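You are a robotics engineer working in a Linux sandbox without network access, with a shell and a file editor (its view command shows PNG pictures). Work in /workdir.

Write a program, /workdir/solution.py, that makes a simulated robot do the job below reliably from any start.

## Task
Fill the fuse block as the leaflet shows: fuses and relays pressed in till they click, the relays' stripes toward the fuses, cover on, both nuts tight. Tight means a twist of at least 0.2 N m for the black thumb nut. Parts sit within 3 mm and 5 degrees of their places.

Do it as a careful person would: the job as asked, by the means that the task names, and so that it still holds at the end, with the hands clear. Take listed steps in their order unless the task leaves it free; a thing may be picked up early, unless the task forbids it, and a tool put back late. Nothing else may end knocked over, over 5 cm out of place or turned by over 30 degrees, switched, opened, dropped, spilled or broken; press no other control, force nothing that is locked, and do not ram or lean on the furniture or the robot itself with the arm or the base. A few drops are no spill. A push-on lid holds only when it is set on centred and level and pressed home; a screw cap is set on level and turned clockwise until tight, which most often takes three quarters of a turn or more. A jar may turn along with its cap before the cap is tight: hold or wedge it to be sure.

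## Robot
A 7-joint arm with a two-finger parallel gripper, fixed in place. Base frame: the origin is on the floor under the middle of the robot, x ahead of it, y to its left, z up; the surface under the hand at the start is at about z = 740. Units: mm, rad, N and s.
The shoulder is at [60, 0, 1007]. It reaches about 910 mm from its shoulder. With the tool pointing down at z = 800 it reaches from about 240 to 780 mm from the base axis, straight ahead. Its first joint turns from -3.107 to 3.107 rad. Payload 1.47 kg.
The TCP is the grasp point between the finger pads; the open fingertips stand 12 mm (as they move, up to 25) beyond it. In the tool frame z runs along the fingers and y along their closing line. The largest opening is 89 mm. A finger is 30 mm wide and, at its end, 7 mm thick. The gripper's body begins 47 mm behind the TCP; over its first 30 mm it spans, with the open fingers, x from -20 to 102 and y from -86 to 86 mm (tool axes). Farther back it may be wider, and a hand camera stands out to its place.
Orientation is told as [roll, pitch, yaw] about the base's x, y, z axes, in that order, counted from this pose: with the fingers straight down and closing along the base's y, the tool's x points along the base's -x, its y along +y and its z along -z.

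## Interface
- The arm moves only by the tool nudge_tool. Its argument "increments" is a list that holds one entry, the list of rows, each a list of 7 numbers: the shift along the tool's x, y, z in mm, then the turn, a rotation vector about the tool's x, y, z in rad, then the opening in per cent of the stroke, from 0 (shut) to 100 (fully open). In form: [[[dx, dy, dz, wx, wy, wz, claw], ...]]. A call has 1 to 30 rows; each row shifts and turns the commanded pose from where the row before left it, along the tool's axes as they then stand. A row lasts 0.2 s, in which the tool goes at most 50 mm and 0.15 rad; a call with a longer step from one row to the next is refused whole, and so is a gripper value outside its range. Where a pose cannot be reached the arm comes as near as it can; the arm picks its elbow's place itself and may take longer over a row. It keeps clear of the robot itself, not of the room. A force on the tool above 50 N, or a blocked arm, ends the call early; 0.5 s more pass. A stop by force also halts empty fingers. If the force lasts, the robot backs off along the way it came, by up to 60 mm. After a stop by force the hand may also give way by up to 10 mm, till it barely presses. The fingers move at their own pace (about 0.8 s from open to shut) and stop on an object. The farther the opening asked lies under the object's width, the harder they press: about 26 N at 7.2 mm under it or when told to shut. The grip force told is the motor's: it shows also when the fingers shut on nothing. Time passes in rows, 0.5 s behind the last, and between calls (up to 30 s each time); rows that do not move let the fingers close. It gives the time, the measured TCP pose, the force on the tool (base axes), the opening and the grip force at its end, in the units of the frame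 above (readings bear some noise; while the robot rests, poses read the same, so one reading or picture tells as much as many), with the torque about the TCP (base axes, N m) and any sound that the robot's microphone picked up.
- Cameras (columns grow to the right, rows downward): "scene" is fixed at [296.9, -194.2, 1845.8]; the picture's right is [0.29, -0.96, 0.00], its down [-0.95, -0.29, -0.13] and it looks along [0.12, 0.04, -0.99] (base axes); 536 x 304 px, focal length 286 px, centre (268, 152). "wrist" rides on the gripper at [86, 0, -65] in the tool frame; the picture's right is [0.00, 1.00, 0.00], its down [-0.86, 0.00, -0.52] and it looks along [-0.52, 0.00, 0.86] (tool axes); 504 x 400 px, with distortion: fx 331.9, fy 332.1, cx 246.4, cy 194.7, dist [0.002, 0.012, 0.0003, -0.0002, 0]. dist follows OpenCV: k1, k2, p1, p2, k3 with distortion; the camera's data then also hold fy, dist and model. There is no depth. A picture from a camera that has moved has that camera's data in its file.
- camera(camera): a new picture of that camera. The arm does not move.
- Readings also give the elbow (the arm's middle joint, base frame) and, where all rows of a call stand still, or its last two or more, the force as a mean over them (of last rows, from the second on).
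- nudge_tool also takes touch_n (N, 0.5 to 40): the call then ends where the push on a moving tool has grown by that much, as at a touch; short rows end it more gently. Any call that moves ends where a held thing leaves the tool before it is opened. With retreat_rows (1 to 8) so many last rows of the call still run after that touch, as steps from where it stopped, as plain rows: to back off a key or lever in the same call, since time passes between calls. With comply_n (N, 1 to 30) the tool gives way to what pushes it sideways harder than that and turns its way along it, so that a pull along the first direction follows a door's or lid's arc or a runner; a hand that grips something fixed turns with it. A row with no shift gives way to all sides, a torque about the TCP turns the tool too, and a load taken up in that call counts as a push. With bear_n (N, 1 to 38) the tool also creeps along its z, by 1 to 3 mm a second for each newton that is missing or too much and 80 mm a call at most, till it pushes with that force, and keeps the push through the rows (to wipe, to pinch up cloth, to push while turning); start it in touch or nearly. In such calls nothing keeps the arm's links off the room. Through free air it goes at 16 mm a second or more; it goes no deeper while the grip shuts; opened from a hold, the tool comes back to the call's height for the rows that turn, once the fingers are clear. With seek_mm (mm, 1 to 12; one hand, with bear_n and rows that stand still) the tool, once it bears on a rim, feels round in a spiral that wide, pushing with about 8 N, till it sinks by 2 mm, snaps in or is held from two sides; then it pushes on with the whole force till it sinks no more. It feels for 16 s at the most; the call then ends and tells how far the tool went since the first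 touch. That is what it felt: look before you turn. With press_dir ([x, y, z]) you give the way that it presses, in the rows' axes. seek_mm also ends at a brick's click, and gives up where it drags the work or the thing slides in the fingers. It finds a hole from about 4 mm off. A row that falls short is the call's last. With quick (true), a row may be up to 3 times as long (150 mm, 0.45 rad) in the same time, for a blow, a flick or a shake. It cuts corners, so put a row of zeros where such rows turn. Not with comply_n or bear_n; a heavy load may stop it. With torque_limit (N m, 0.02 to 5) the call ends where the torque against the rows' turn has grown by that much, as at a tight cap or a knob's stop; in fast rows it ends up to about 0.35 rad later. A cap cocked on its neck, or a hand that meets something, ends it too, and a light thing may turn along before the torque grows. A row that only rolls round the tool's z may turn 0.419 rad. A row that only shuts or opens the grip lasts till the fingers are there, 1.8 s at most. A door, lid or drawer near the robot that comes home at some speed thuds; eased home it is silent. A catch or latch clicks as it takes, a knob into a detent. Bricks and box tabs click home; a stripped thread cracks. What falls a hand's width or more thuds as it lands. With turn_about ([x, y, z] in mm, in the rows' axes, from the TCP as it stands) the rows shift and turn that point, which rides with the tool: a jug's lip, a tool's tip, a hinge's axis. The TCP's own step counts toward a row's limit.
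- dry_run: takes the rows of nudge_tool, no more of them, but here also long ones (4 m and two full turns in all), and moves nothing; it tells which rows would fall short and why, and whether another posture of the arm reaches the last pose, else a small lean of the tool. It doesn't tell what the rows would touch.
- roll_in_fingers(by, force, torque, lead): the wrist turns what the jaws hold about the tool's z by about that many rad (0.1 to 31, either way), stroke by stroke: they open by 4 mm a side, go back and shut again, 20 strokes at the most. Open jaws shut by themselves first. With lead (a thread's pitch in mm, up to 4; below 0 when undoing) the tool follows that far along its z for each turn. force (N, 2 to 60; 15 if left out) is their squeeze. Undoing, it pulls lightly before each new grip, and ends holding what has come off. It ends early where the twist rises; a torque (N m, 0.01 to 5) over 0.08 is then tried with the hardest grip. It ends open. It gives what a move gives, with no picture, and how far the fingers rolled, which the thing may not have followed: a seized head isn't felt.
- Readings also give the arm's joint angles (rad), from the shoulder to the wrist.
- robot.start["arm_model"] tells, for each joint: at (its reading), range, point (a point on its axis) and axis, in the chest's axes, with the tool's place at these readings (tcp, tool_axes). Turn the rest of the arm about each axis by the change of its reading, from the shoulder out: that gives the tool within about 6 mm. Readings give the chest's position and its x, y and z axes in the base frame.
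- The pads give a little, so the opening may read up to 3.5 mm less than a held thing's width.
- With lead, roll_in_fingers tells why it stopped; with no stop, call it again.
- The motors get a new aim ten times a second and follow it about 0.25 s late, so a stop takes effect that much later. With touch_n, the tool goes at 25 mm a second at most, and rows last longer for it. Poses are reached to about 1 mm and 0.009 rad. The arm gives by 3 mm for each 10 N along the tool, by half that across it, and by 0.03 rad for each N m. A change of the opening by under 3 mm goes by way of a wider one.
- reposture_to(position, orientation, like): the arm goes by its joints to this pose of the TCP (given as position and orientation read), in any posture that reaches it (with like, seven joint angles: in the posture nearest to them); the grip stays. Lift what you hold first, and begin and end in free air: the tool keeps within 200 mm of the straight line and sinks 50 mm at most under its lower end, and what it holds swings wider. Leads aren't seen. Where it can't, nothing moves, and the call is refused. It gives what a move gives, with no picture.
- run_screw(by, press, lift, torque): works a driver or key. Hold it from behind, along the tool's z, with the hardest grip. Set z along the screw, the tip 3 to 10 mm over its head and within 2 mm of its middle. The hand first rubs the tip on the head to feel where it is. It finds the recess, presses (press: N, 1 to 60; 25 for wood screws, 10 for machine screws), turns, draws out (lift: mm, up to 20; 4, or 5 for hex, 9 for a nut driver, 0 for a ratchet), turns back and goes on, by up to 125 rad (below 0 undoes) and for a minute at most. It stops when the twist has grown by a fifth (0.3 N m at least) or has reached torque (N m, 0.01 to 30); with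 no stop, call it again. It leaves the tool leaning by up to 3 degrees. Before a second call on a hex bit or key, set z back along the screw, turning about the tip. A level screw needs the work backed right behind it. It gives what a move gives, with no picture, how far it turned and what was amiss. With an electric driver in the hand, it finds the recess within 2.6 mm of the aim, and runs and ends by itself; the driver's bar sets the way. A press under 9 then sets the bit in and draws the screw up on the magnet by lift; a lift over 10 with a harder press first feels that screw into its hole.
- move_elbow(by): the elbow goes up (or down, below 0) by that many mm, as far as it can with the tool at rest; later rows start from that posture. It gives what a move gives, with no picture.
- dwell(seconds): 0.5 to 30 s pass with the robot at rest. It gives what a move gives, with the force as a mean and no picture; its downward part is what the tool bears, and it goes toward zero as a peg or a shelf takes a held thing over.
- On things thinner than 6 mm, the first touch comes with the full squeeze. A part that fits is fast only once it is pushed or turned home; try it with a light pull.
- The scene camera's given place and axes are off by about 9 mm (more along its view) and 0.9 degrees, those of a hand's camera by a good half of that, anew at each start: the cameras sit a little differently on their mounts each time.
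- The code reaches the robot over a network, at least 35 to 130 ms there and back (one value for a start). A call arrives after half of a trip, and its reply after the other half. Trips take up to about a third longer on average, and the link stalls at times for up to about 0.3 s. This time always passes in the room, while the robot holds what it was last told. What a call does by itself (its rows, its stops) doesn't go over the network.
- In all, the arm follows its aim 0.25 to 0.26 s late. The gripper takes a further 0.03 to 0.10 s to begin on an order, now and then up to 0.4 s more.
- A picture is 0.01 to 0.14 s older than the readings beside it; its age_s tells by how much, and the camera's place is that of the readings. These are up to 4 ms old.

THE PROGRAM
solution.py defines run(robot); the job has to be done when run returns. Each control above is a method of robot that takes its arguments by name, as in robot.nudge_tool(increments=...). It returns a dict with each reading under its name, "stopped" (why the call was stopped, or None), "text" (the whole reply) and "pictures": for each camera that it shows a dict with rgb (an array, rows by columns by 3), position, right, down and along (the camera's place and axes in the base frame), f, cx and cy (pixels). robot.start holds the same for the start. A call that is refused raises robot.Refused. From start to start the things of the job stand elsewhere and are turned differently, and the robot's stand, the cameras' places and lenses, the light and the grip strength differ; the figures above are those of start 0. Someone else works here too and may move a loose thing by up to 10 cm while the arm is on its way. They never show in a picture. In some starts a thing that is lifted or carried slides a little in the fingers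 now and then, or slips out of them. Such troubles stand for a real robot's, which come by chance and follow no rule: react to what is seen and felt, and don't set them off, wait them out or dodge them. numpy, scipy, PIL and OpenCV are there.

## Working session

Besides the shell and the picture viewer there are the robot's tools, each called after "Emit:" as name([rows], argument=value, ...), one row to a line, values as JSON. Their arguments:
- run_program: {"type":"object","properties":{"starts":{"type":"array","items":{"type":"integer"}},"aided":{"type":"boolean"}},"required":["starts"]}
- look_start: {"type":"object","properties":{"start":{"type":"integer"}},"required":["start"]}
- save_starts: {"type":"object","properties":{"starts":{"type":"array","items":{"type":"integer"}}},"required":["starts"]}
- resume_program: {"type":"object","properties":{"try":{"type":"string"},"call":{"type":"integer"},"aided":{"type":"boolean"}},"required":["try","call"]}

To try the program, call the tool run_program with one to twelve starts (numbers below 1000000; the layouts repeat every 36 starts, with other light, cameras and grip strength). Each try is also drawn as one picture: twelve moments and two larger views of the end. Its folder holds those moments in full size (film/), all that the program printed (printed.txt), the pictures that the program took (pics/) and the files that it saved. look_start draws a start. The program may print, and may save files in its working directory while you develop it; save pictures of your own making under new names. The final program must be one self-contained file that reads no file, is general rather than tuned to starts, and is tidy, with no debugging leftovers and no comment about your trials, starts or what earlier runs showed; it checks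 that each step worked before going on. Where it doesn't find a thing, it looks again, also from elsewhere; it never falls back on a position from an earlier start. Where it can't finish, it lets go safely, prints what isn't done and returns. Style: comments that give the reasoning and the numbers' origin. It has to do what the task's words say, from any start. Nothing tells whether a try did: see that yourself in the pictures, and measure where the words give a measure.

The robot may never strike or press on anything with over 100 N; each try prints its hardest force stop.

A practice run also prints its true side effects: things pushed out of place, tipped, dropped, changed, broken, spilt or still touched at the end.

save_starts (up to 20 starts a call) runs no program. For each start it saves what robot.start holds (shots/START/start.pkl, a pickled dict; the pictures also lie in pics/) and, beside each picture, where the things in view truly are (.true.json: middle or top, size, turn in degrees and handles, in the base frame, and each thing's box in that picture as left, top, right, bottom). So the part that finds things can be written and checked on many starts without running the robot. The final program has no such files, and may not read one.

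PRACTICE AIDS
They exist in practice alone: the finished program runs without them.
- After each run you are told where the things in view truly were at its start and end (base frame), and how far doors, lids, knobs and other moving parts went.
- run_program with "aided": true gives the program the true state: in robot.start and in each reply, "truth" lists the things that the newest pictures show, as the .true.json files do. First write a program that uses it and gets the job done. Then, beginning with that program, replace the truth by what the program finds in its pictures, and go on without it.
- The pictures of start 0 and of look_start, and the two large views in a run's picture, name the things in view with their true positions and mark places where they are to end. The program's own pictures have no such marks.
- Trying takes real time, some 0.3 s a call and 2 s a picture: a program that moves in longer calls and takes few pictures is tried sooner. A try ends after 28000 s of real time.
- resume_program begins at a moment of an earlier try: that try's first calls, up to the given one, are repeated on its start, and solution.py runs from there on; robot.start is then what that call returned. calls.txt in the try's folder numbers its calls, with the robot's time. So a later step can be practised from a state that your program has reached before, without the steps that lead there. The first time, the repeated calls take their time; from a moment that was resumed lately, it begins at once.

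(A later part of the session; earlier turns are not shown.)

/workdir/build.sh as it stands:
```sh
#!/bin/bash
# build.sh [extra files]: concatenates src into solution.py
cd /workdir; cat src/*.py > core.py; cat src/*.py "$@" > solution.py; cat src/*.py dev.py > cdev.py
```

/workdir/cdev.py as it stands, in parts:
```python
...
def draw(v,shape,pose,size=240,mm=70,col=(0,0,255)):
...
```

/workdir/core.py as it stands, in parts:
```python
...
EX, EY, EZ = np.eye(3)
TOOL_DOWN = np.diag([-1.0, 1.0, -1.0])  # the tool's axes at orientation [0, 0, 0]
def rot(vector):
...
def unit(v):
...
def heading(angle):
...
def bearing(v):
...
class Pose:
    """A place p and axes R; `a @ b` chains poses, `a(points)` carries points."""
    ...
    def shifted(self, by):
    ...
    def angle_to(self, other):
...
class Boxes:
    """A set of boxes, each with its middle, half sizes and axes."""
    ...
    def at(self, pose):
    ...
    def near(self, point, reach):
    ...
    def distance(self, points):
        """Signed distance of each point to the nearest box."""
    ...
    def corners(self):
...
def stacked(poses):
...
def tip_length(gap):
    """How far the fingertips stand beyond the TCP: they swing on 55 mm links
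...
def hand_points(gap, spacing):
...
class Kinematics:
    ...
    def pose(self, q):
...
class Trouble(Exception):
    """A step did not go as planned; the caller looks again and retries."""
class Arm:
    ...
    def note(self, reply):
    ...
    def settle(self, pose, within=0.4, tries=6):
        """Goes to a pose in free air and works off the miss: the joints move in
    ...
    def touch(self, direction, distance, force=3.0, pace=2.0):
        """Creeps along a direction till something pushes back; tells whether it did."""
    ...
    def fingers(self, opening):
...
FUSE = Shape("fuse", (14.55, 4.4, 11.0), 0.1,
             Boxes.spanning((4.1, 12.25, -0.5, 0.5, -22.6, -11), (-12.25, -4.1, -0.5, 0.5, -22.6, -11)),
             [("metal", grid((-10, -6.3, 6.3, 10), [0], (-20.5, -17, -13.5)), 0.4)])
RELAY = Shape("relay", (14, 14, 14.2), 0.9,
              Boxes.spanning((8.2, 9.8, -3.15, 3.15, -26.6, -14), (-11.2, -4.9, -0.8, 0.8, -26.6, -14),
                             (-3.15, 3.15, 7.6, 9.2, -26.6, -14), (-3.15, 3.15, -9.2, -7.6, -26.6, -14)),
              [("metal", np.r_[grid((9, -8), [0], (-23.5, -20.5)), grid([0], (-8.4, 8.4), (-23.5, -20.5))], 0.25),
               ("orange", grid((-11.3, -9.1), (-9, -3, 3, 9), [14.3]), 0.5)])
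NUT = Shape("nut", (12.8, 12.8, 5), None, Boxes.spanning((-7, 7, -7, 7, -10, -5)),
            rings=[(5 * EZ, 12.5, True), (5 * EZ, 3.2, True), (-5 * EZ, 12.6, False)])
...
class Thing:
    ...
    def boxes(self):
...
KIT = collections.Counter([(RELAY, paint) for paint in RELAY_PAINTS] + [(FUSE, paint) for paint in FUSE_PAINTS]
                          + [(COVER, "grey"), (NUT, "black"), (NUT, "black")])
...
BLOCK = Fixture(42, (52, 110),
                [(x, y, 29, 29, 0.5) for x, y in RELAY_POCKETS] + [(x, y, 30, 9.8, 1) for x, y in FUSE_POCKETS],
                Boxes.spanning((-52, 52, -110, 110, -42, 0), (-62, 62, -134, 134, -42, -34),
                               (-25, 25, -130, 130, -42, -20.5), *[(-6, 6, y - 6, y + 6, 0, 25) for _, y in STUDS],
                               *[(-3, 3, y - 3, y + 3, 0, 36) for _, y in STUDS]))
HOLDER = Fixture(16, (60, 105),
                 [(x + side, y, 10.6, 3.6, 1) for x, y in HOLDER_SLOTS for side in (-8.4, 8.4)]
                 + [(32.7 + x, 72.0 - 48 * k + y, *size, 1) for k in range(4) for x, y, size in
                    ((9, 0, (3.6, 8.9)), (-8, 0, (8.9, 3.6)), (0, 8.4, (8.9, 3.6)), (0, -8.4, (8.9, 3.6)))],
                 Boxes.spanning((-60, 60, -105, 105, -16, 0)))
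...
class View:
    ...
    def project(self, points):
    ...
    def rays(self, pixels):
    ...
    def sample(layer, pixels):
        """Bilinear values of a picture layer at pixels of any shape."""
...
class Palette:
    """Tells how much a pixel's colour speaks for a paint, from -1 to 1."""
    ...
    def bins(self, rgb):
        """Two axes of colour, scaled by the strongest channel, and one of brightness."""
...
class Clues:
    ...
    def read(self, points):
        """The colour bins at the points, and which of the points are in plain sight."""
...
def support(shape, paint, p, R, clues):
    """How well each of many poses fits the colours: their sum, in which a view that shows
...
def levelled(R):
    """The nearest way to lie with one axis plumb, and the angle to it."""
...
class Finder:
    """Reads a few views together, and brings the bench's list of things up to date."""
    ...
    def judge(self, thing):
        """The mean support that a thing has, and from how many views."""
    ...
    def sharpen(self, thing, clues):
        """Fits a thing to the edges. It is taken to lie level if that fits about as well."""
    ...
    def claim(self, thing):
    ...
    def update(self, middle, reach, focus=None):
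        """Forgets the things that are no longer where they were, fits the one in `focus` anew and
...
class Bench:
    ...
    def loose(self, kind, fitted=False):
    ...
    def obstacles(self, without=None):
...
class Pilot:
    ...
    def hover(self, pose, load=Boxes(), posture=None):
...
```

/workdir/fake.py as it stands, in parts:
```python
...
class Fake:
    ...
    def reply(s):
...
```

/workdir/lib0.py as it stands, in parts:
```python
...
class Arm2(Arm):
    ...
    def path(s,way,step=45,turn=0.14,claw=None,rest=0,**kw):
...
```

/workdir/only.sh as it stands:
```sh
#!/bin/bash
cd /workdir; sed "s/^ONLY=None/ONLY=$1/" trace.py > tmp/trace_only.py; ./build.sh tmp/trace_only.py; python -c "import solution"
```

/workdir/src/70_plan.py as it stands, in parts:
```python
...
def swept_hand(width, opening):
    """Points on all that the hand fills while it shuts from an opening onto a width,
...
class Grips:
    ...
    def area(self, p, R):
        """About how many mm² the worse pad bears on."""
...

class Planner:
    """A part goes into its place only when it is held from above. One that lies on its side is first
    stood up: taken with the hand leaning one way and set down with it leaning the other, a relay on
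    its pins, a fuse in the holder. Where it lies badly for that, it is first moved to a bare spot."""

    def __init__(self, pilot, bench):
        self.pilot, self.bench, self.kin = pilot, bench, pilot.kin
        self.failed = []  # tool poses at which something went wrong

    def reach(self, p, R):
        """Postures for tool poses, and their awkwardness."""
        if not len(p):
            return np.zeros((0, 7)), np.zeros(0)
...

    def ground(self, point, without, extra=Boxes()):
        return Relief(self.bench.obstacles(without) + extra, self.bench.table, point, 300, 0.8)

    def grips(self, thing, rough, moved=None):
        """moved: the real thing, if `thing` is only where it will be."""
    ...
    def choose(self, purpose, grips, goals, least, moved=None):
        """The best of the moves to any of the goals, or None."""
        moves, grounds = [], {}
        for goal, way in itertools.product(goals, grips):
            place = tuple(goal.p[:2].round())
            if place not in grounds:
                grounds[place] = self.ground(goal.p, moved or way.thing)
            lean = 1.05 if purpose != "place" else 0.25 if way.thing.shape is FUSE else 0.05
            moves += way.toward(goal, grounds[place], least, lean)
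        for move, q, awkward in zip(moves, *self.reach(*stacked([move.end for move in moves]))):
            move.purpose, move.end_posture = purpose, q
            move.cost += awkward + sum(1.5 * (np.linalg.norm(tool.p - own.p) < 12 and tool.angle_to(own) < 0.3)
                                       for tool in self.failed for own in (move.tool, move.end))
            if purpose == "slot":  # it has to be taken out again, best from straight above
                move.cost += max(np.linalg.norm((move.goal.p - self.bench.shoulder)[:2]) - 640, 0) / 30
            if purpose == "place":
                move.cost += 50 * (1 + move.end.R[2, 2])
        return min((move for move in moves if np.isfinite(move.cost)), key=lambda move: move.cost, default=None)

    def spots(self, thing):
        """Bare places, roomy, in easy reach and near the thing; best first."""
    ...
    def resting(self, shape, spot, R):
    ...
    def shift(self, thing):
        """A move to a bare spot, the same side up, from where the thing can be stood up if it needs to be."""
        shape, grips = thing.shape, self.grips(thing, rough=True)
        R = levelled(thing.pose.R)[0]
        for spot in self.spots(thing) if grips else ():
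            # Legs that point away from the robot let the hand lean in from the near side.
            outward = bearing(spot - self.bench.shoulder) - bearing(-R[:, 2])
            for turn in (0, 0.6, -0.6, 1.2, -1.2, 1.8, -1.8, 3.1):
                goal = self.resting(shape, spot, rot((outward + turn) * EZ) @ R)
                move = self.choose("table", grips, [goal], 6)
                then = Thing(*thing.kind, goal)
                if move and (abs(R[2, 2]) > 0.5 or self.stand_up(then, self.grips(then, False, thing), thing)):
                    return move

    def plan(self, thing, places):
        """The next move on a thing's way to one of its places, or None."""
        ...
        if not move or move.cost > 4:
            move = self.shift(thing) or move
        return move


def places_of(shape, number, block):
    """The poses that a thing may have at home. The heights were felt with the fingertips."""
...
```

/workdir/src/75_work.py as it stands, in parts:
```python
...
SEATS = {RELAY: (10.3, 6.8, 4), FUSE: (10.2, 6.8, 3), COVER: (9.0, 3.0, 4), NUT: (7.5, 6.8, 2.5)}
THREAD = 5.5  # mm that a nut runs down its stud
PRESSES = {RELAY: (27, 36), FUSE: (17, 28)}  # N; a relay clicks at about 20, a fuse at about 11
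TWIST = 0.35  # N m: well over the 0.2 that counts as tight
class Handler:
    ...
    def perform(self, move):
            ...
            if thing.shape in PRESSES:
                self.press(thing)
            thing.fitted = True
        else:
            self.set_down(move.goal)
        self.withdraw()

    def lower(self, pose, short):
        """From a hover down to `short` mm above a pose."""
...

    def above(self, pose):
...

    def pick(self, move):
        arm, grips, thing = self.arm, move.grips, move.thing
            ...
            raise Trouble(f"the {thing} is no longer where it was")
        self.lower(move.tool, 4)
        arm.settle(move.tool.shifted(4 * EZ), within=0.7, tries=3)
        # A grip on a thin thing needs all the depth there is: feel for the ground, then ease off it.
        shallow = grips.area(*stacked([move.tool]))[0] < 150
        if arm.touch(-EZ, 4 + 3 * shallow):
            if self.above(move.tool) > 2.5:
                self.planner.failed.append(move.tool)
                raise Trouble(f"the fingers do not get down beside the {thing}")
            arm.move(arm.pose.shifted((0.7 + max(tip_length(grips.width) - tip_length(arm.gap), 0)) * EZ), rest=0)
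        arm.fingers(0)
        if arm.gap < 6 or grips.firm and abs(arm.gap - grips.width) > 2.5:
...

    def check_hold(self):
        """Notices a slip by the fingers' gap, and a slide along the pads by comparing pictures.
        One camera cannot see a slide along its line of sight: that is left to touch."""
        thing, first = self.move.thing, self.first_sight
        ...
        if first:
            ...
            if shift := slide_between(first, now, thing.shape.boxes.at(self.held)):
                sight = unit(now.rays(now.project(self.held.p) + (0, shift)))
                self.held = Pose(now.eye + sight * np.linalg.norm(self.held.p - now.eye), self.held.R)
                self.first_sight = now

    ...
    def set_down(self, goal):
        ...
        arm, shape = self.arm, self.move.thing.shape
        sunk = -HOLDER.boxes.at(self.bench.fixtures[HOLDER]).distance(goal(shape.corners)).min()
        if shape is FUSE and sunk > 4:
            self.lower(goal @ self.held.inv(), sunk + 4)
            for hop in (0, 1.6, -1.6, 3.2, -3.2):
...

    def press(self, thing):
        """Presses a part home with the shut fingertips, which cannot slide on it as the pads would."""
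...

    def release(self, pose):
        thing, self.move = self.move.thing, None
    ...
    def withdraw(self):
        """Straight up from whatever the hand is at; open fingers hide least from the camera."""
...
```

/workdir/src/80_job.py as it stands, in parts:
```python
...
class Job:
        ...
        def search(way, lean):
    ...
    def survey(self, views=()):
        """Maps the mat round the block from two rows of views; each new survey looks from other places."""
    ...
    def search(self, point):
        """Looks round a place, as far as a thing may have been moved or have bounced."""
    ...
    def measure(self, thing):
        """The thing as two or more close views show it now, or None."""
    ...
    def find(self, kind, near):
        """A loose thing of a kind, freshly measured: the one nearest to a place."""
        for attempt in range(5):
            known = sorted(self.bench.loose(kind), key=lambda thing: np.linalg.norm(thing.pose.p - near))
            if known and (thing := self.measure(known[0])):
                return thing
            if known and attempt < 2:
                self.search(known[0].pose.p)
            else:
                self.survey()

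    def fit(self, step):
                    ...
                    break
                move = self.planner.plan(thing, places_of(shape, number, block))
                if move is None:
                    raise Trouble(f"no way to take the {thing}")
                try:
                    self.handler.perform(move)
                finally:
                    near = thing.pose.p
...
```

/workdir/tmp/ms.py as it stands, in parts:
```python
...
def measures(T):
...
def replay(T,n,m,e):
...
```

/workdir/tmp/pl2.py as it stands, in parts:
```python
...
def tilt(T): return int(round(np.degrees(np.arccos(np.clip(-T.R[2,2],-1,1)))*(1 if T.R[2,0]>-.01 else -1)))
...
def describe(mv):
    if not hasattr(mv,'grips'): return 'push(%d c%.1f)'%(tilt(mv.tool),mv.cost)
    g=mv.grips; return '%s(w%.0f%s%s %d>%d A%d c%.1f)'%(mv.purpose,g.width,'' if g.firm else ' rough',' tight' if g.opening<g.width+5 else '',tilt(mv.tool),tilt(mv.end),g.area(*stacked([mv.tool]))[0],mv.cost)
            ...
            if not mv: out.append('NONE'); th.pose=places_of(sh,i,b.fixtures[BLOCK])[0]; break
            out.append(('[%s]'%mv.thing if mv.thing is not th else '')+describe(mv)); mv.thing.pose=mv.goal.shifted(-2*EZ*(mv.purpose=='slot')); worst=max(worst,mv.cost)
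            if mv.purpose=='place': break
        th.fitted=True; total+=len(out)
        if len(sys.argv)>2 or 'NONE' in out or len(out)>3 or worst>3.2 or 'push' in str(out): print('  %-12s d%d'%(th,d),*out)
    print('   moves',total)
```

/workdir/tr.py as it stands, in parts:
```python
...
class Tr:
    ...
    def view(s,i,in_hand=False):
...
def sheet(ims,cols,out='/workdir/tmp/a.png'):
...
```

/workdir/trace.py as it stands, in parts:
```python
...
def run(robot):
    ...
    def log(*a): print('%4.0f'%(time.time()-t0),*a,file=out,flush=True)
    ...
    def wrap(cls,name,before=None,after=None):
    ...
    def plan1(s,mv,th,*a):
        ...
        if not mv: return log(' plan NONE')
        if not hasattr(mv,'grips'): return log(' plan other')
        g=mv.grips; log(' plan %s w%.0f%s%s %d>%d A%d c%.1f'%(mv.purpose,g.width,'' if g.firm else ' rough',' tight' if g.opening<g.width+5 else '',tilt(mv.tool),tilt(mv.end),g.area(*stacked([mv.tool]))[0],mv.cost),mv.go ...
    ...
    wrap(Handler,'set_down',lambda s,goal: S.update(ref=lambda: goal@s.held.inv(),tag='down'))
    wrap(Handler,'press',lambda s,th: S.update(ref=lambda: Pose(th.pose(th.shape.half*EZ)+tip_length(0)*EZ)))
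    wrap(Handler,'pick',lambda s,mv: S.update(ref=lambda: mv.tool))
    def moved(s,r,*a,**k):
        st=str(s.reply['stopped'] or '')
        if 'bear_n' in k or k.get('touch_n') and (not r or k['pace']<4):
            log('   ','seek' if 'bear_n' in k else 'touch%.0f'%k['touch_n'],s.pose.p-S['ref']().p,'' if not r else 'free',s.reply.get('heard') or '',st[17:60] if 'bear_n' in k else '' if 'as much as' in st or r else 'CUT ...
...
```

View /workdir/tmp/a.png

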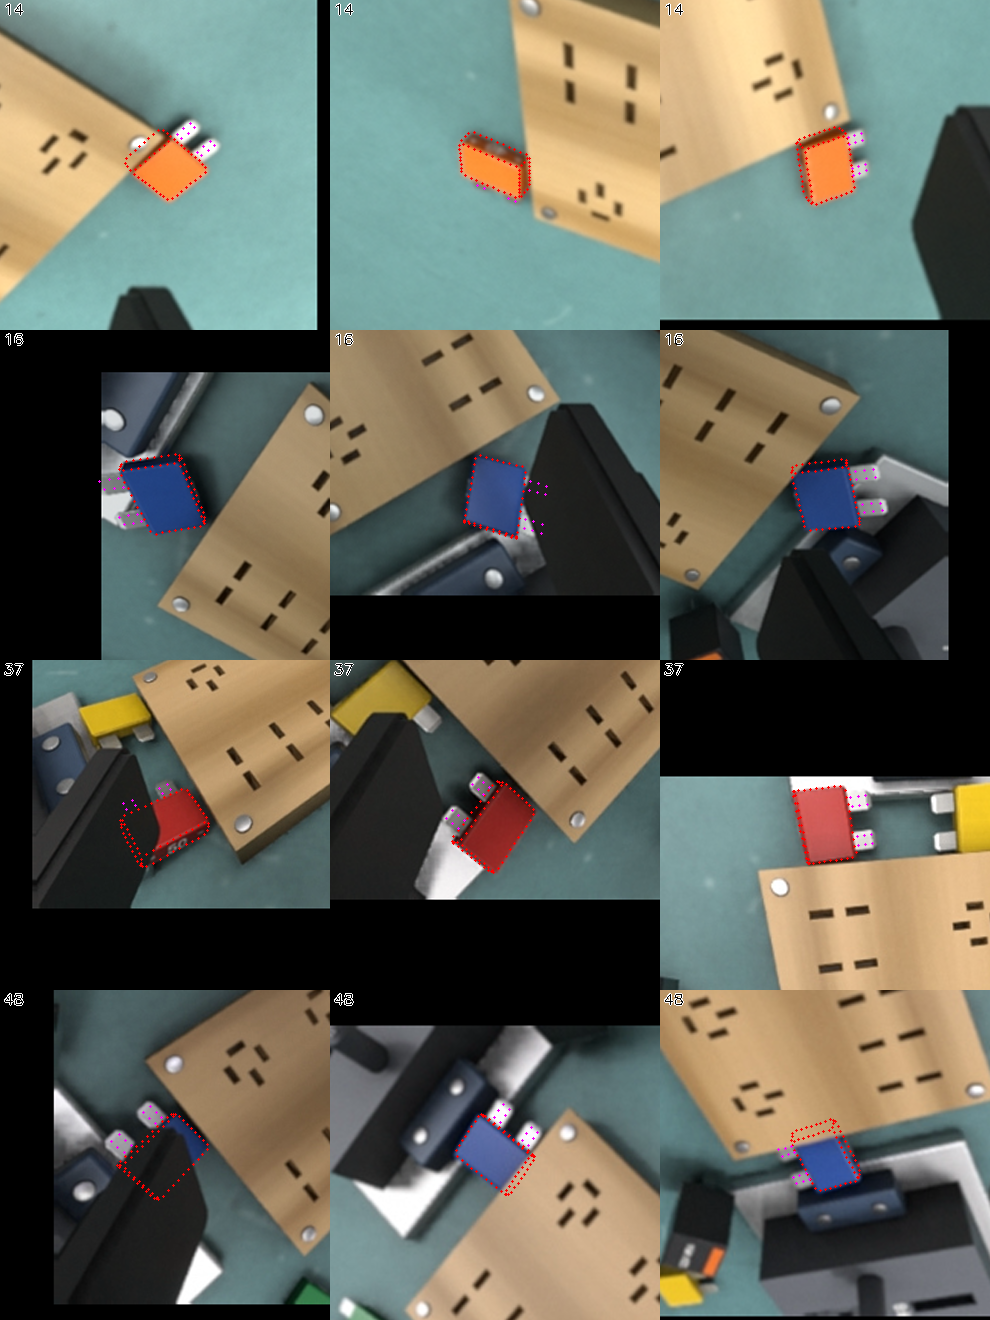

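```bash
cd /workdir && python - <<'E'
import re
def sub(f,a,b):
    s=open(f).read(); assert s.count(a)==1,(f,a,s.count(a)); open(f,'w').write(s.replace(a,b))
P='src/70_plan.py'
sub(P,'''class Planner:
    """A part goes into its place only when it is held from above. One that lies on its side is first
    stood up: taken with the hand leaning one way and set down with it leaning the other, a relay on
    its pins, a fuse in the holder. Where it lies badly for that, it is first moved to a bare spot."""
''','''# A push with the shut fingers: they come down at `tool`, behind the thing, and go `length` along `way`.
Shove = collections.namedtuple("Shove", "thing tool posture way length")


class Planner:
    """A part goes into its place only when it is held from above. One that lies on its side is first
    stood up: taken with the hand leaning one way and set down with it leaning the other, a relay on
    its pins, a fuse in the holder. Where it lies badly for that, it is first moved to a bare spot,
    and where it cannot be gripped at all, it is pushed into the open."""
''')
sub(P,'''    def ground(self, point, without, extra=Boxes()):''','''    def failures(self, pose):
        return sum(np.linalg.norm(tool.p - pose.p) < 12 and tool.angle_to(pose) < 0.3 for tool in self.failed)

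    def ground(self, point, without, extra=Boxes()):''')
sub(P,'''            move.cost += awkward + sum(1.5 * (np.linalg.norm(tool.p - own.p) < 12 and tool.angle_to(own) < 0.3)
                                       for tool in self.failed for own in (move.tool, move.end))
''','''            move.cost += awkward + 1.5 * (self.failures(move.tool) + self.failures(move.end))
''')
sub(P,'''        R = levelled(thing.pose.R)[0]
        for spot in self.spots(thing) if grips else ():''','''        R = levelled(thing.pose.R)[0]
        if R[2, 2] < -0.5:  # from its head to its legs is too far for one move
            R = rot(np.pi / 2 * EX)
        for spot in self.spots(thing) if grips else ():''')
sub(P,'''        """A move to a bare spot, the same side up, from where the thing can be stood up if it needs to be."""''',
'''        """A move to a bare spot from where the thing can be stood up, if it needs to be."""''')
sub(P,'''(abs(R[2, 2]) > 0.5 or self.stand_up''','''(R[2, 2] > 0.5 or self.stand_up''')
sub(P,'''    def plan(self, thing, places):''','''    def shove(self, thing):
        """The push that takes a thing nearest to a bare spot and into easy reach, or None."""
        bench, hand, middle = self.bench, swept_hand(0, 0), thing.pose.p
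        skin, others = thing.pose(thing.shape.skin[::7]), bench.obstacles(thing).near(middle, 200)
        ground, outward = self.ground(middle, thing), bearing(middle - bench.shoulder)
        angles = bearing(bench.fixtures[BLOCK].R[:, 0]) + np.arange(16) * np.pi / 8
        leans = [(0, 0), (0.4, 0), (0.75, -0.5), (0.75, 0), (0.75, 0.5), (1.0, 0)]
        shoves, costs = [], []
        for way, length in itertools.product(map(heading, angles), (30, 60, 100)):
            track, beside = np.outer(np.arange(0, length + 1, 5), way), np.cross(EZ, way)
            room = others.distance(skin + track[:, None]).min(1)
            if room.min() < min(room[0], 0) - 1:
                continue
            end = middle + track[-1]
            cost = (np.linalg.norm(bench.bare - end, axis=1).min() / 20 + length / 100
                    + max(np.linalg.norm((end - bench.shoulder)[:2]) - 700, 0) / 30)
            for (lean, side), spin in itertools.product(leans, angles[::2]):
                R = rot(lean * heading(outward + side - np.pi / 2)) @ rot(spin * EZ) @ TOOL_DOWN
                points = hand @ R.T
                lowest = points[:, 2].min()
                tips = points[points[:, 2] - lowest < skin[:, 2].max() - bench.table]
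                back = ((middle - skin) @ way).max() + (tips @ way).max() + 2
                p = np.r_[middle[:2], bench.table + 0.7 - lowest] - back * way - (tips @ beside).mean() * beside
                rise = ground.rise(hand, p + track, np.tile(R, (len(track), 1, 1))).max()
                if bench.table + rise < middle[2] - 1:  # the fingers bear on it below its middle
                    shoves.append(Shove(thing, Pose(p + rise * EZ, R), None, way, length))
                    costs.append(cost + lean + rise / 8 - np.ptp(tips @ beside) / 40 + 1.5 * self.failures(shoves[-1].tool))
        q, awkward = self.reach(*stacked([shove.tool for shove in shoves]))
        costs = costs + awkward
        if np.isfinite(costs).any():
            return shoves[costs.argmin()]._replace(posture=q[costs.argmin()])

    def plan(self, thing, places):''')
sub(P,'''            move = self.shift(thing) or move
        return move''','''            move = self.shift(thing) or move
        if not move or move.cost > 5.5:
            move = self.shove(thing) or move
        return move''')
W='src/75_work.py'
sub(W,'''    def lower(self, pose, short):''','''    def shove(self, shove):
        arm, thing = self.arm, shove.thing
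        arm.fingers(0)
        self.pilot.hover(shove.tool, posture=shove.posture)
        self.reach_down(shove.tool, 0)
        start = arm.pose.p
        if arm.touch(shove.way, shove.length, force=8, pace=4):  # it has jammed
            self.planner.failed.append(shove.tool)
        thing.pose = thing.pose.shifted((arm.pose.p - start) @ shove.way * shove.way)
        arm.move(arm.pose.shifted(-4 * shove.way), rest=0)
        self.withdraw()

    def lower(self, pose, short):''')
sub(W,'''    def pick(self, move):''','''    def reach_down(self, pose, beyond, ease=0.7):
        """Brings empty fingers down to a pose or `beyond` it; if they meet the ground they ease off it."""
        arm = self.arm
        self.lower(pose, 4)
        arm.settle(pose.shifted(4 * EZ), within=0.7, tries=3)
        if arm.touch(-EZ, 4 + beyond):
            if self.above(pose) > 2.5:
                self.planner.failed.append(pose)
                raise Trouble("the fingers do not get down far enough")
            arm.move(arm.pose.shifted(ease * EZ), rest=0)

    def pick(self, move):''')
sub(W,'''        self.lower(move.tool, 4)
        arm.settle(move.tool.shifted(4 * EZ), within=0.7, tries=3)
        # A grip on a thin thing needs all the depth there is: feel for the ground, then ease off it.
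        shallow = grips.area(*stacked([move.tool]))[0] < 150
        if arm.touch(-EZ, 4 + 3 * shallow):
            if self.above(move.tool) > 2.5:
                self.planner.failed.append(move.tool)
                raise Trouble(f"the fingers do not get down beside the {thing}")
            arm.move(arm.pose.shifted((0.7 + max(tip_length(grips.width) - tip_length(arm.gap), 0)) * EZ), rest=0)
''','''        # A grip on a thin thing needs all the depth there is. The fingers grow longer as they shut.
        shallow = grips.area(*stacked([move.tool]))[0] < 150
        self.reach_down(move.tool, 3 * shallow, 0.7 + max(tip_length(grips.width) - tip_length(arm.gap), 0))
''')
sub(W,'''                sight = unit(now.rays(now.project(self.held.p) + (0, shift)))
                self.held = Pose(now.eye + sight * np.linalg.norm(self.held.p - now.eye), self.held.R)
''','''                self.held = Pose(now.eye + (self.held.p - now.eye)[0] * sight / sight[0], self.held.R)
'''.replace("                self.held = Pose(now.eye +","                sight = now.rays(now.project(self.held.p) + (0, shift))\n                self.held = Pose(now.eye +"))
sub(W,'''        """Notices a slip by the fingers' gap, and a slide along the pads by comparing pictures.
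        One camera cannot see a slide along its line of sight: that is left to touch."""''',
'''        """Notices a slip by the fingers' gap, and a slide by comparing pictures. One camera cannot tell
        which way along the pads a thing slid: its weight draws it toward the tips; the rest is left to touch."""''')
sub(W,'''        sunk = -HOLDER.boxes.at(self.bench.fixtures[HOLDER]).distance(goal(shape.corners)).min()
        if shape is FUSE and sunk > 4:
''','''        holder, corners = self.bench.fixtures[HOLDER], goal(shape.corners)
        if shape is FUSE and HOLDER.boxes.at(holder).distance(corners).min() < -4:
            sunk = holder.p[2] - corners[:, 2].min()
''')
s=open(W).read()
a=s.index('    def press(self, thing):'); b=s.index('    def release(self, pose):')
s=s[:a]+'''    def feel(self, thing):
        """Sets the shut fingertips lightly on a thing in its place; tells how far it stands above home."""
        arm, rests = self.arm, SEATS[thing.shape][1]
        home = Pose(thing.pose(thing.shape.half * EZ) + tip_length(0) * EZ, levelled(arm.pose.R)[0])
        arm.settle(home.shifted((rests + 6) * EZ), within=1.2, tries=3)
        arm.fingers(0)
        if not arm.touch(-EZ, rests + 10, pace=3):
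            raise Trouble(f"the {thing} is not in its place")
        return self.above(home)

    def press(self, thing):
        """Presses a part home with the shut fingertips, which cannot slide on it as the pads would."""
        arm = self.arm
        if self.feel(thing) > SEATS[thing.shape][1] + 0.8:
            raise Trouble(f"the {thing} does not sit in its pocket")
        for force in PRESSES[thing.shape]:
            if "snap" not in arm.sounds:
                arm.touch(-EZ, 30, force=force)
        if "snap" not in arm.sounds and self.feel(thing) > HOME:
            raise Trouble(f"the {thing} does not click")

    def roll(self, angle):
        """Turns the nut between the fingers; tells how far they rolled and whether the twist stopped them."""
        arm = self.arm
        arm.note(arm.robot.roll_in_fingers(by=angle, lead=float(np.sign(angle)), torque=TWIST, force=20))
        arm.aim, arm.opening = arm.pose, arm.gap
        return "twist" in str(arm.reply["stopped"])

    def screw(self, home):
        """Runs a nut down its thread, about six turns of 1 mm, till the twist has risen."""
        arm, start = self.arm, self.arm.pose
        for turned in 12.0 * np.arange(1, 7):
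            if self.roll(12.0):
                return
            # The hand drifts while it rolls: back over the stud, as low as the thread has taken the nut.
            arm.settle(Pose([*home.p[:2], start.p[2] - min(turned / (2 * np.pi), THREAD)], start.R), within=0.7, tries=3)
        raise Trouble("the nut does not get tight")

'''+s[b:]
open(W,'w').write(s)
sub(W,'''PRESSES = {RELAY: (27, 36), FUSE: (17, 28)}''','''HOME = 1.8  # mm; a part that has clicked feels up to 1.5 high, one that has not 2.4 or more
PRESSES = {RELAY: (27, 36, 40), FUSE: (17, 28, 36)}''')
sub(W,'''                self.press(thing)
''','''                self.press(thing)
            elif thing.shape is NUT and self.feel(thing) > 2.5:
                raise Trouble("the nut is tight before it is down")
''')
J='src/80_job.py'
sub(J,'''        for attempt in range(5):
            known = sorted(self.bench.loose(kind), key=lambda thing: np.linalg.norm(thing.pose.p - near))
            if known and (thing := self.measure(known[0])):
                return thing
            if known and attempt < 2:
                self.search(known[0].pose.p)
            else:
                self.survey()
''','''        for attempt in range(7):
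            known = sorted(self.bench.loose(kind), key=lambda thing: np.linalg.norm(thing.pose.p - near))
            # One that is missing may lie in the way, so it is sought before its twin is taken.
            if not known or attempt < 3 and len(self.bench.loose(kind, fitted=True)) < KIT[kind]:
                self.survey()
            elif thing := self.measure(known[0]):
                return thing
            else:
                self.search(known[0].pose.p)

    def make_room(self, thing):
        """A move that takes a loose neighbour of a thing away, or None."""
        for other in sorted(self.bench.things, key=lambda other: other.boxes.distance(thing.pose.p)):
            if other is not thing and not other.fitted and other.boxes.distance(thing.pose.p) < 70:
                if (other := self.measure(other)) and (move := self.planner.shift(other)):
                    return move
''')
sub(J,'''places_of(shape, number, block))
''','''places_of(shape, number, block)) or self.make_room(thing)
''')
sub(J,'''                    self.handler.perform(move)
''','''                    (self.handler.shove if isinstance(move, Shove) else self.handler.perform)(move)
''')
sub('tmp/pl2.py',"return 'push(%d c%.1f)'%(tilt(mv.tool),mv.cost)","return 'push(%d %s x%s L%d z%.1f)'%(tilt(mv.tool),mv.way.round(1)[:2],mv.tool.R[:2,0].round(1),mv.length,(mv.tool(hand_points(0,7)))[:,2].min())")
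sub('tmp/pl2.py',"+describe(mv)); mv.thing.pose","+describe(mv))\n            if not hasattr(mv,'grips'):\n                th.pose=P.resting(sh,np.r_[(th.pose.p+mv.way*mv.length)[:2],b.table],levelled(th.pose.R)[0]); continue\n            mv.thing.pose")
sub('trace.py',"return log(' plan other')","return log(' plan shove',tilt(mv.tool),mv.way,mv.length)")
sub('trace.py',"    wrap(Handler,'press',lambda s,th:","    wrap(Handler,'shove',lambda s,mv: S.update(ref=lambda: mv.tool))\n    wrap(Handler,'feel',lambda s,th:")
sub('trace.py',"k['pace']<4)","k['pace']<=4)")
E
./build.sh; time python tmp/pl2.py "[14,16,37,48]"
```

```text
== 14
  green fuse   d499 slot(w29 58>-32 A60 c3.8) place(w9 0>0 A348 c0.3)
  orange fuse  d859 push(57 [-1. -0.] x[ 0.4 -0.4] L100 z744.7) table(w29 tight 52>52 A34 c3.5) slot(w29 58>-32 A60 c2.8) place(w9 0>0 A261 c0.4)
   moves 31
== 16
  blue fuse    d542 push(43 [-1.  0.] x[0.7 0. ] L60 z748.0) table(w34 rough 0>0 A34 c1.8) slot(w29 52>-38 A58 c1.6) place(w9 0>0 A261 c0.3)
   moves 30
== 37
  red fuse     d600 push(0 [-1.  0.] x[-0. -1.] L60 z749.1) slot(w29 58>-32 A60 c2.7) place(w9 0>0 A261 c0.3)
  orange fuse  d507 slot(w29 -38>52 A45 c3.7) place(w9 0>0 A261 c0.3)
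   moves 29
== 48
  blue fuse    d556 table(w34 rough 41>25 A7 c4.8) slot(w29 52>-38 A58 c1.6) place(w9 0>0 A261 c0.3)
   moves 28
real	1m24.060s
user	1m24.013s
sys	0m0.290s
```

```bash
cd /workdir; ./only.sh "[8]"
```

```text
(no output)
```

Emit:
run_program(starts=[16,48], aided=true)

```text
start 16: the program ran to its end; ended at 451 s after 345 calls; force stops 0; side effects: none; picture: runs/023_start16/film.png
truly, at the start (base frame, mm): clear cover middle [469.0, 224.0, 763.0], turned 54.0 degrees; black relay middle [638.0, -266.0, 760.0], turned -29.0 degrees; blue relay middle [763.0, -464.0, 760.0], turned -46.0 degrees; black relay middle [668.0, -128.0, 760.0], turned 166.0 degrees; white relay middle [456.0, -64.0, 760.0], turned 172.0 degrees; green blade fuse middle [418.0, 22.0, 744.0], turned -3.0 degrees; yellow blade fuse middle [618.0, 53.0, 744.0], turned 68.0 degrees; red blade fuse middle [465.0, -177.0, 744.0], turned -66.0 degrees; orange blade fuse middle [406.0, -290.0, 744.0], turned 22.0 degrees; blue blade fuse middle [532.0, -260.0, 751.0], turned 90.0 degrees; yellow blade fuse middle [675.0, -331.0, 744.0], turned 1.0 degrees; orange blade fuse middle [683.0, -395.0, 744.0], turned 171.0 degrees; green blade fuse middle [418.0, -497.0, 744.0], turned 83.0 degrees; black thumb nut middle [645.0, 82.0, 747.0], turned 138.0 degrees; black thumb nut middle [688.0, 18.0, 747.0], turned -75.0 degrees
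truly, at the end (base frame, mm): clear cover middle [469.0, 224.0, 763.0], turned 54.0 degrees; black relay middle [638.0, -266.0, 760.0], turned -29.0 degrees; blue relay middle [763.0, -464.0, 760.0], turned -46.0 degrees; black relay middle [668.0, -128.0, 760.0], turned 166.0 degrees; white relay middle [456.0, -64.0, 760.0], turned 172.0 degrees; green blade fuse middle [418.0, 22.0, 744.0], turned -3.0 degrees; yellow blade fuse middle [618.0, 53.0, 744.0], turned 68.0 degrees; red blade fuse middle [465.0, -177.0, 744.0], turned -66.0 degrees; orange blade fuse middle [406.0, -290.0, 744.0], turned 22.0 degrees; blue blade fuse middle [543.0, -130.0, 778.0], turned 90.0 degrees; yellow blade fuse middle [675.0, -331.0, 744.0], turned 1.0 degrees; orange blade fuse middle [683.0, -395.0, 744.0], turned 171.0 degrees; green blade fuse middle [418.0, -497.0, 744.0], turned 83.0 degrees; black thumb nut middle [645.0, 82.0, 747.0], turned 138.0 degrees; black thumb nut middle [688.0, 18.0, 747.0], turned -75.0 degrees
All parts clicked, the cover is on and both nuts are tight.

start 48: the program ran to its end; ended at 471 s after 366 calls; force stops 0; side effects: none; picture: runs/023_start48/film.png
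truly, at the start (base frame, mm): clear cover middle [589.0, 192.0, 763.0], turned -93.0 degrees; black relay middle [645.0, -206.0, 760.0], turned -131.0 degrees; blue relay middle [698.0, -289.0, 760.0], turned -160.0 degrees; black relay middle [669.0, -515.0, 760.0], turned -150.0 degrees; white relay middle [633.0, -398.0, 760.0], turned 134.0 degrees; green blade fuse middle [422.0, -50.0, 744.0], turned 110.0 degrees; yellow blade fuse middle [610.0, -525.0, 744.0], turned 19.0 degrees; red blade fuse middle [424.0, -303.0, 744.0], turned 158.0 degrees; orange blade fuse middle [346.0, -241.0, 744.0], turned -177.0 degrees; blue blade fuse middle [578.0, -217.0, 749.0], turned 91.0 degrees; yellow blade fuse middle [696.0, -132.0, 744.0], turned -4.0 degrees; orange blade fuse middle [367.0, -167.0, 744.0], turned 156.0 degrees; green blade fuse middle [452.0, -215.0, 744.0], turned -78.0 degrees; black thumb nut middle [428.0, 66.0, 747.0], turned -149.0 degrees; black thumb nut middle [369.0, 4.0, 747.0], turned 120.0 degrees
truly, at the end (base frame, mm): clear cover middle [589.0, 192.0, 763.0], turned -93.0 degrees; black relay middle [645.0, -206.0, 760.0], turned -131.0 degrees; blue relay middle [698.0, -289.0, 760.0], turned -160.0 degrees; black relay middle [669.0, -515.0, 760.0], turned -150.0 degrees; white relay middle [633.0, -398.0, 760.0], turned 134.0 degrees; green blade fuse middle [422.0, -50.0, 744.0], turned 110.0 degrees; yellow blade fuse middle [610.0, -525.0, 744.0], turned 19.0 degrees; red blade fuse middle [424.0, -303.0, 744.0], turned 158.0 degrees; orange blade fuse middle [346.0, -241.0, 744.0], turned -177.0 degrees; blue blade fuse middle [519.0, -329.0, 762.0], turned -90.0 degrees; yellow blade fuse middle [696.0, -132.0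, 744.0], turned -4.0 degrees; orange blade fuse middle [367.0, -167.0, 744.0], turned 156.0 degrees; green blade fuse middle [452.0, -215.0, 744.0], turned -78.0 degrees; black thumb nut middle [428.0, 66.0, 747.0], turned -149.0 degrees; black thumb nut middle [369.0, 4.0, 747.0], turned 120.0 degrees
fuse F5: the arm was held up on its way
Stopped: fuse F5 could not be fitted.
Not done: fuse F5
```

```bash
cd /workdir && for r in runs/023_*; do echo $r; cut -c1-170 $r/trace.txt; done; ./only.sh "[6,7,10]"
```

```text
runs/023_start16
  95 survey 
  95 == fuse F5 t=97
 105  measure #23+2 blue fuse [ 534.8 -263.7  750.5] d [ 0.1 -0.3 -0.4] zax -0.19 g0.88 
 106  plan shove 43 [-1.  0.  0.] 60
 116     touch3 [-0.6 -0.   0.4] free  
 119     touch8 [-59.3  -0.5   0.3] free  
 129  measure #25+2 blue fuse [ 492.2 -266.4  745. ] d [16.1 -2.7 -5.5] zax -0.00 g0.85 
 130  plan table w29 38>38 A43 c3.1 [ 362.6 -397.6  745. ]
 140     touch3 [ 1.  -0.3  0.3]   
 143   pick #28 hover 1.38/1.00 e [-1.4 -3.5  1.7] gap 29.2 true-held [-0.   1.1 -0.7] tilt 90
 151   hold #29  true-held [-1.2 -0.6 -0.9] tilt 90
 155     touch2 [ 0.2 -1.2  0.2]   
 165  measure #30+2 blue fuse [ 360.5 -397.7  745. ] d [-2.1 -0.   0. ] zax 0.00 g0.72 
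 166  plan slot w29 52>-38 A58 c1.6 [ 518.6 -329.6  770.2]
 172     touch3 [ 0.  -0.6 -1.6] free  
 174   pick #33 hover 1.18/1.00 e [ 0.2 -0.5 -1.3] gap 28.9 true-held [ 1.4 -0.9  0.9] tilt 90
 182   hold #34  true-held [-0.8 -0.3  1.6] tilt 0
 186     touch2 [-0.2 -0.3  0.4] free  
 208  measure #35+4 blue fuse LOST [ 518.6 -329.6  770.2] {'blue fuse': -1}
 223 search [ 518.6 -329.6  770.2] {'blue fuse': -1}
 261 survey {'blue fuse': -1}
 294 survey {'blue fuse': -1}
 321 survey 
 345  measure #73+4 blue fuse [ 517.4 -328.8  768.6] d [-0.  -0.1 -0.8] zax 1.00 g0.93 
 346  plan place w9 0>0 A348 c0.3 [ 541.7 -129.7  784.8]
 356     touch3 [-0.5 -0.2  0.3] free  
 359   pick #78 hover 0.43/1.00 e [-0.6 -0.2  0.3] gap 9.0 true-held [ 2.1 -0.9  0.2] tilt 0
 364   hold #79  true-held [ 1.7 -0.9  0.5] tilt 0
 372     touch4 [ 0.9 -0.3  8.6]   
 384     seek [-1.3  0.5 -0. ]  snap  it sank and bears again, or is held from t
 388     touch3 [ 0.5 -1.3 -0.1]   
 389   recover gap 88.9 [ 542.2 -130.4  833.8]
 393 end t=451 pics 81
runs/023_start48
 103 survey 
 103 == fuse F5 t=100
 117  measure #23+2 blue fuse [ 572.4 -218.5  750.4] d [0.3 0.2 0.3] zax -0.01 g0.83 
 118  plan table w34 rough 54>38 A9 c4.7 [ 395.7 -405.4  745.1]
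 128     touch3 [-0.2 -0.1 -2.8] free  
 130   pick #25 hover 1.11/1.00 e [ 0.4 -0.7 -2.1] gap 34.0
 134     SWING the held thing left the tool; the commanded pose is now the measured one None
 134   TROUBLE the arm was held up on its way
 134   recover gap 0.0 [ 402.6 -409.   823.3]
 144  measure #26+2 blue fuse [ 440.8 -397.2  745.1] d [42.   7.4 -3.6] zax 0.00 g0.85 
 144  plan slot w29 45>-45 A49 c1.8 [ 519.9 -329.4  770.3]
 151     touch3 [ 0.6 -0.  -1.6]   
 155   pick #29 hover 1.34/1.00 e [ 0.2 -0.1 -0.5] gap 28.9 true-held [-1.4 -0.8 -2.2] tilt 90
 163   hold #30  true-held [-2.  -0.5 -0.4] tilt 0
 169     touch2 [-0.6 -0.6 -1.1] free  
 192  measure #31+4 blue fuse LOST [ 519.9 -329.4  770.3] {'blue fuse': -1}
 206 search [ 519.9 -329.4  770.3] 
 228  measure #39+4 blue fuse LOST [ 519.5 -330.9  769.1] {'blue fuse': -1}
 244 search [ 519.5 -330.9  769.1] {'blue fuse': -1}
 277 survey {'blue fuse': -1}
 308 survey {'blue fuse': -1}
 336 survey 
 363  measure #77+4 blue fuse LOST [ 519.8 -330.9  768.9] {'blue fuse': -1}
 379 search [ 519.8 -330.9  768.9] {'blue fuse': -1}
 414 survey {'blue fuse': -1}
 414   TROUBLE fuse F5 could not be fitted
 414   recover gap 88.7 [ 547.5 -580.9  950.4]
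 423 end t=471 pics 96
```

```bash
cd /workdir && cat tmp/ms.py; cat > tmp/lost.py <<'E'
import sys; sys.path.insert(0,'/workdir')
from tr import *
ims=[]
for run,i in eval(sys.argv[1]):
    T=Tr(run); e=[e for e in T.E if e[0]=='measure' and e[1]['n']==i][0]; b=T.bench(e[1]); sh,paint,p,R=e[2]
    th=min(b.things,key=lambda t:np.linalg.norm(t.pose.p-p)); vs=[T.view(k) for k in range(i,i+4)]
    F=Finder(vs,b)
    for t in b.things:
        if t is not th: F.claim(t)
    print(run,i,'gain',b.palette.gain,'judge',np.round(F.judge(th),2),[np.round(support(th.shape,th.paint,*stacked([th.pose]),[c]),2).ravel().tolist() for c in F.clues])
    t2=Thing(*th.kind,th.pose); F.sharpen(t2,F.clues); print('  sharpened',t2.pose.p-th.pose.p,t2.grade,np.round(F.judge(t2),2))
    for c in F.clues:
        v=c.view; ims.append(draw(v,th.shape,t2.pose,250,60)); px=v.sample(v.image,v.project(t2.pose(th.shape.core)))*b.palette.gain; print('   rgb',np.median(px,0),np.percentile(px,20,0),np.percentile(px,80,0))
sheet(ims,4)
E
python tmp/lost.py "[('023_start16',35),('023_start48',31),('022_start39',99)]"
```

```text
import sys; sys.path.insert(0,'/workdir')
from tr import *
def measures(T):
    ev=[e for e in T.E if e[0]=='measure']
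    for e in ev:
        n=e[1]['n']; m=n
        while m<len(T.P) and T.P[m][0]=='measure' and not any(f[1]['n']==m and m>n for f in ev): m+=1
        yield n,m,e
def replay(T,n,m,e):
    b=T.bench(e[1]); sh,paint,p,R=e[2]; th=min(b.things,key=lambda t:np.linalg.norm(t.pose.p-p))
    return b,th,[T.view(i) for i in range(n,m)]
if __name__=='__main__':
    T=Tr(sys.argv[1]); ims=[]
    for n,m,e in measures(T):
        if n in eval(sys.argv[2]):
            b,th,vs=replay(T,n,m,e); F=Finder(vs,b); print(n,m,th,'judge',F.judge(th))
            t=Thing(*th.kind,th.pose); F.sharpen(t,F.facing(t.pose.p)); print('  sharpened',t.pose.p-th.pose.p,t.pose.R[2],t.grade,F.judge(t))
            ims+=[label(draw(v,t.shape,t.pose,230,70),n+i) for i,v in enumerate(vs)]
    sheet(ims,min(len(ims),6))
023_start16 35 gain [1.03 0.97 0.92] judge [0.29 4.  ] [[0.18, 1.0], [0.2, 1.0], [0.33, 1.0], [0.44, 1.0]]
  sharpened [-1.17  0.65 -1.48] 0.9246031746031746 [0.3 4. ]
   rgb [47.17 56.5  93.15] [33.94 31.54 42.3 ] [ 81.65  94.87 135.01]
   rgb [ 56.94  76.34 134.21] [50.36 57.22 76.37] [ 71.12  85.74 147.74]
   rgb [51.98 59.99 94.24] [45.47 53.89 69.25] [ 65.28  71.62 113.55]
   rgb [30.92 36.02 56.79] [27.63 32.05 46.99] [ 46.9   60.16 102.82]
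023_start48 31 gain [0.85 0.84 0.79] judge [0.15 4.  ] [[0.02, 1.0], [0.34, 1.0], [0.07, 1.0], [0.17, 1.0]]
  sharpened [-0.49 -1.16 -1.66] 0.9285714285714286 [0.3 4. ]
   rgb [53.27 64.24 93.97] [38.4  30.93 39.68] [ 90.95  99.94 134.66]
   rgb [ 47.95  68.46 119.17] [44.13 51.27 69.99] [ 59.9   71.87 127.66]
   rgb [52.21 59.94 89.  ] [41.58 52.87 67.66] [ 71.2   65.09 100.12]
   rgb [30.58 36.24 58.64] [26.27 29.85 44.17] [ 50.92  62.08 106.61]
022_start39 99 gain [0.84 0.87 0.86] judge [0.19 3.  ] [[0.15, 1.0], [0.25, 1.0], [0.17, 1.0], [0.04, 0.17]]
  sharpened [ 0.78 -0.65 -1.55] 0.8756756756756757 [0.37 3.  ]
   rgb [ 48.29  60.74 100.57] [36.36 33.8  43.34] [ 73.98  86.97 130.64]
   rgb [39.82 57.43 74.99] [30.68 35.42 51.18] [ 62.83  77.81 133.37]
   rgb [35.3  40.39 63.39] [25.93 33.57 48.23] [50.25 54.33 71.56]
   rgb [21.65 25.03 37.67] [18.21 21.35 23.98] [52.31 50.8  49.57]
```

View /workdir/tmp/a.png

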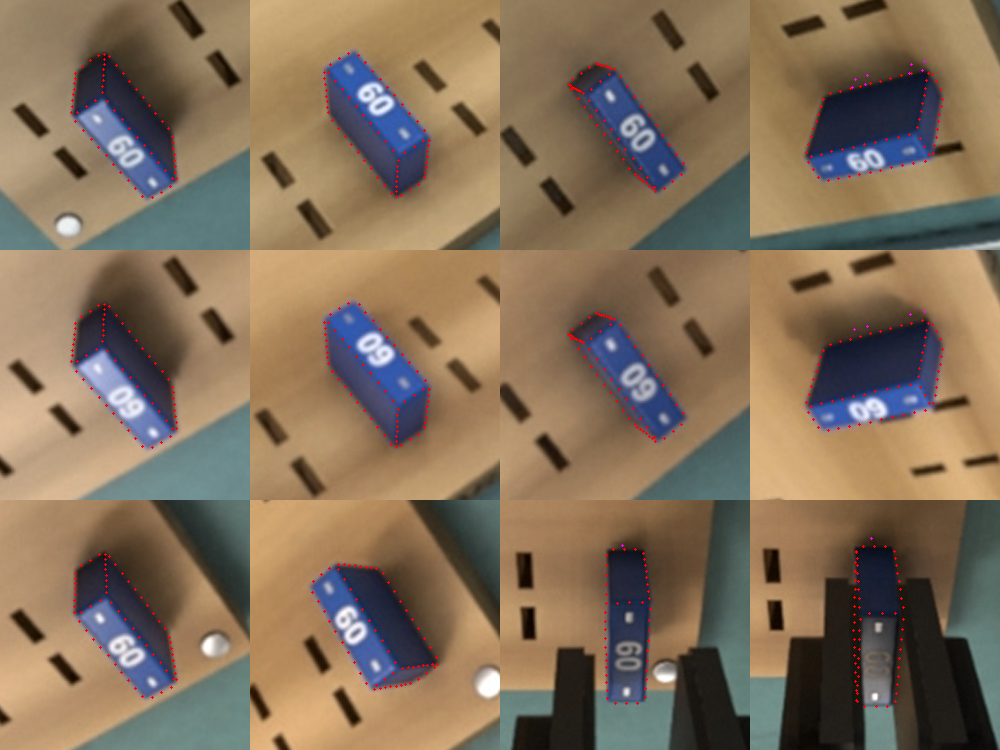

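```bash
cd /workdir && cat > tmp/hold.py <<'E'
import sys,os; sys.path.insert(0,'/workdir'); sys.path.insert(0,'/workdir/tmp')
from ms import *
D=[]
for run in sys.argv[1:]:
    T=Tr(run)
    for n,m,e in measures(T):
        if e[2][0]!='fuse' or e[2][3][2,2]<.9: continue
        b,th,vs=replay(T,n,m,e); F=Finder(vs,b); t=Thing(*th.kind,th.pose); F.sharpen(t,F.clues)
        if t.grade<.8: continue
        px=np.concatenate([v.sample(cv2.GaussianBlur(v.image,(0,0),.6),v.project(t.pose(t.shape.core)))*b.palette.gain for v in vs])
        D.append((run,n,th.paint,px)); print(run[:3],n,th.paint,np.round(F.judge(th)[0],2),np.round(F.judge(t)[0],2),round(t.grade,2))
pickle.dump(D,open('tmp/hold.pkl','wb'))
from scipy.cluster.vq import kmeans2
for p in sorted({d[2] for d in D}):
    X=np.concatenate([d[3] for d in D if d[2]==p]); c,l=kmeans2(np.log(X+10),8,minit='++',seed=0); o=b.palette.odds[p][b.palette.bins(X)+2*np.prod(Palette.BINS)]
    print(p,*['%s%d%%:%.1f'%((np.exp(c[k])-10).round().astype(int),100*(l==k).mean(),o[l==k].mean()) for k in np.argsort(c.sum(1))])
E
python tmp/hold.py 019_start0 020_start0 022_start39 023_start16 023_start48
```

```text
019 97 green 0.37 0.62 0.89
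019 135 green 0.44 0.68 0.82
020 34 green 0.23 0.57 0.93
020 44 yellow 0.74 0.73 0.9
022 56 green 0.57 0.69 0.92
022 69 yellow 0.75 0.77 0.93
022 79 red 0.47 0.5 0.88
022 89 orange 0.42 0.66 0.9
022 99 blue 0.2 0.35 0.93
022 109 yellow 0.61 0.75 0.92
022 124 orange 0.61 0.66 0.93
022 134 green 0.53 0.68 0.92
023 35 blue 0.29 0.3 0.92
023 73 blue 0.37 0.33 0.91
023 31 blue 0.15 0.3 0.93
023 39 blue 0.28 0.31 0.92
023 77 blue 0.3 0.28 0.91
blue [21 21 29]5%:-0.3 [30 29 38]9%:-0.2 [31 36 54]10%:0.5 [47 42 49]10%:-0.3 [58 57 74]14%:0.2 [ 45  62 103]27%:0.8 [ 70  85 126]13%:0.7 [138 141 159]8%:-0.2
green [25 34 13]7%:0.2 [35 44 20]10%:0.6 [36 55 25]12%:0.9 [50 62 31]14%:0.7 [45 83 45]17%:0.9 [ 62 106  62]21%:0.8 [ 94 133  93]8%:0.7 [141 165 134]8%:-0.1
orange [61 28  7]6%:0.0 [76 35  9]3%:0.9 [71 35 12]7%:0.9 [88 42 14]19%:0.9 [104  56  25]10%:0.9 [156  78  32]15%:0.8 [189  99  50]26%:0.7 [204 149 115]11%:0.1
red [49 18  7]8%:-0.0 [69 26 15]27%:0.8 [85 43 26]10%:-0.2 [117  35  28]10%:0.8 [146  55  46]18%:0.8 [163  72  60]10%:0.7 [172  95  86]6%:0.7 [189 139 129]8%:0.0
yellow [63 47  8]9%:0.8 [85 64  9]8%:0.8 [85 66 14]18%:0.9 [100  79  25]6%:0.9 [139 112  29]10%:0.9 [161 132  38]17%:0.8 [184 152  50]20%:0.8 [199 170  82]9%:0.7
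```

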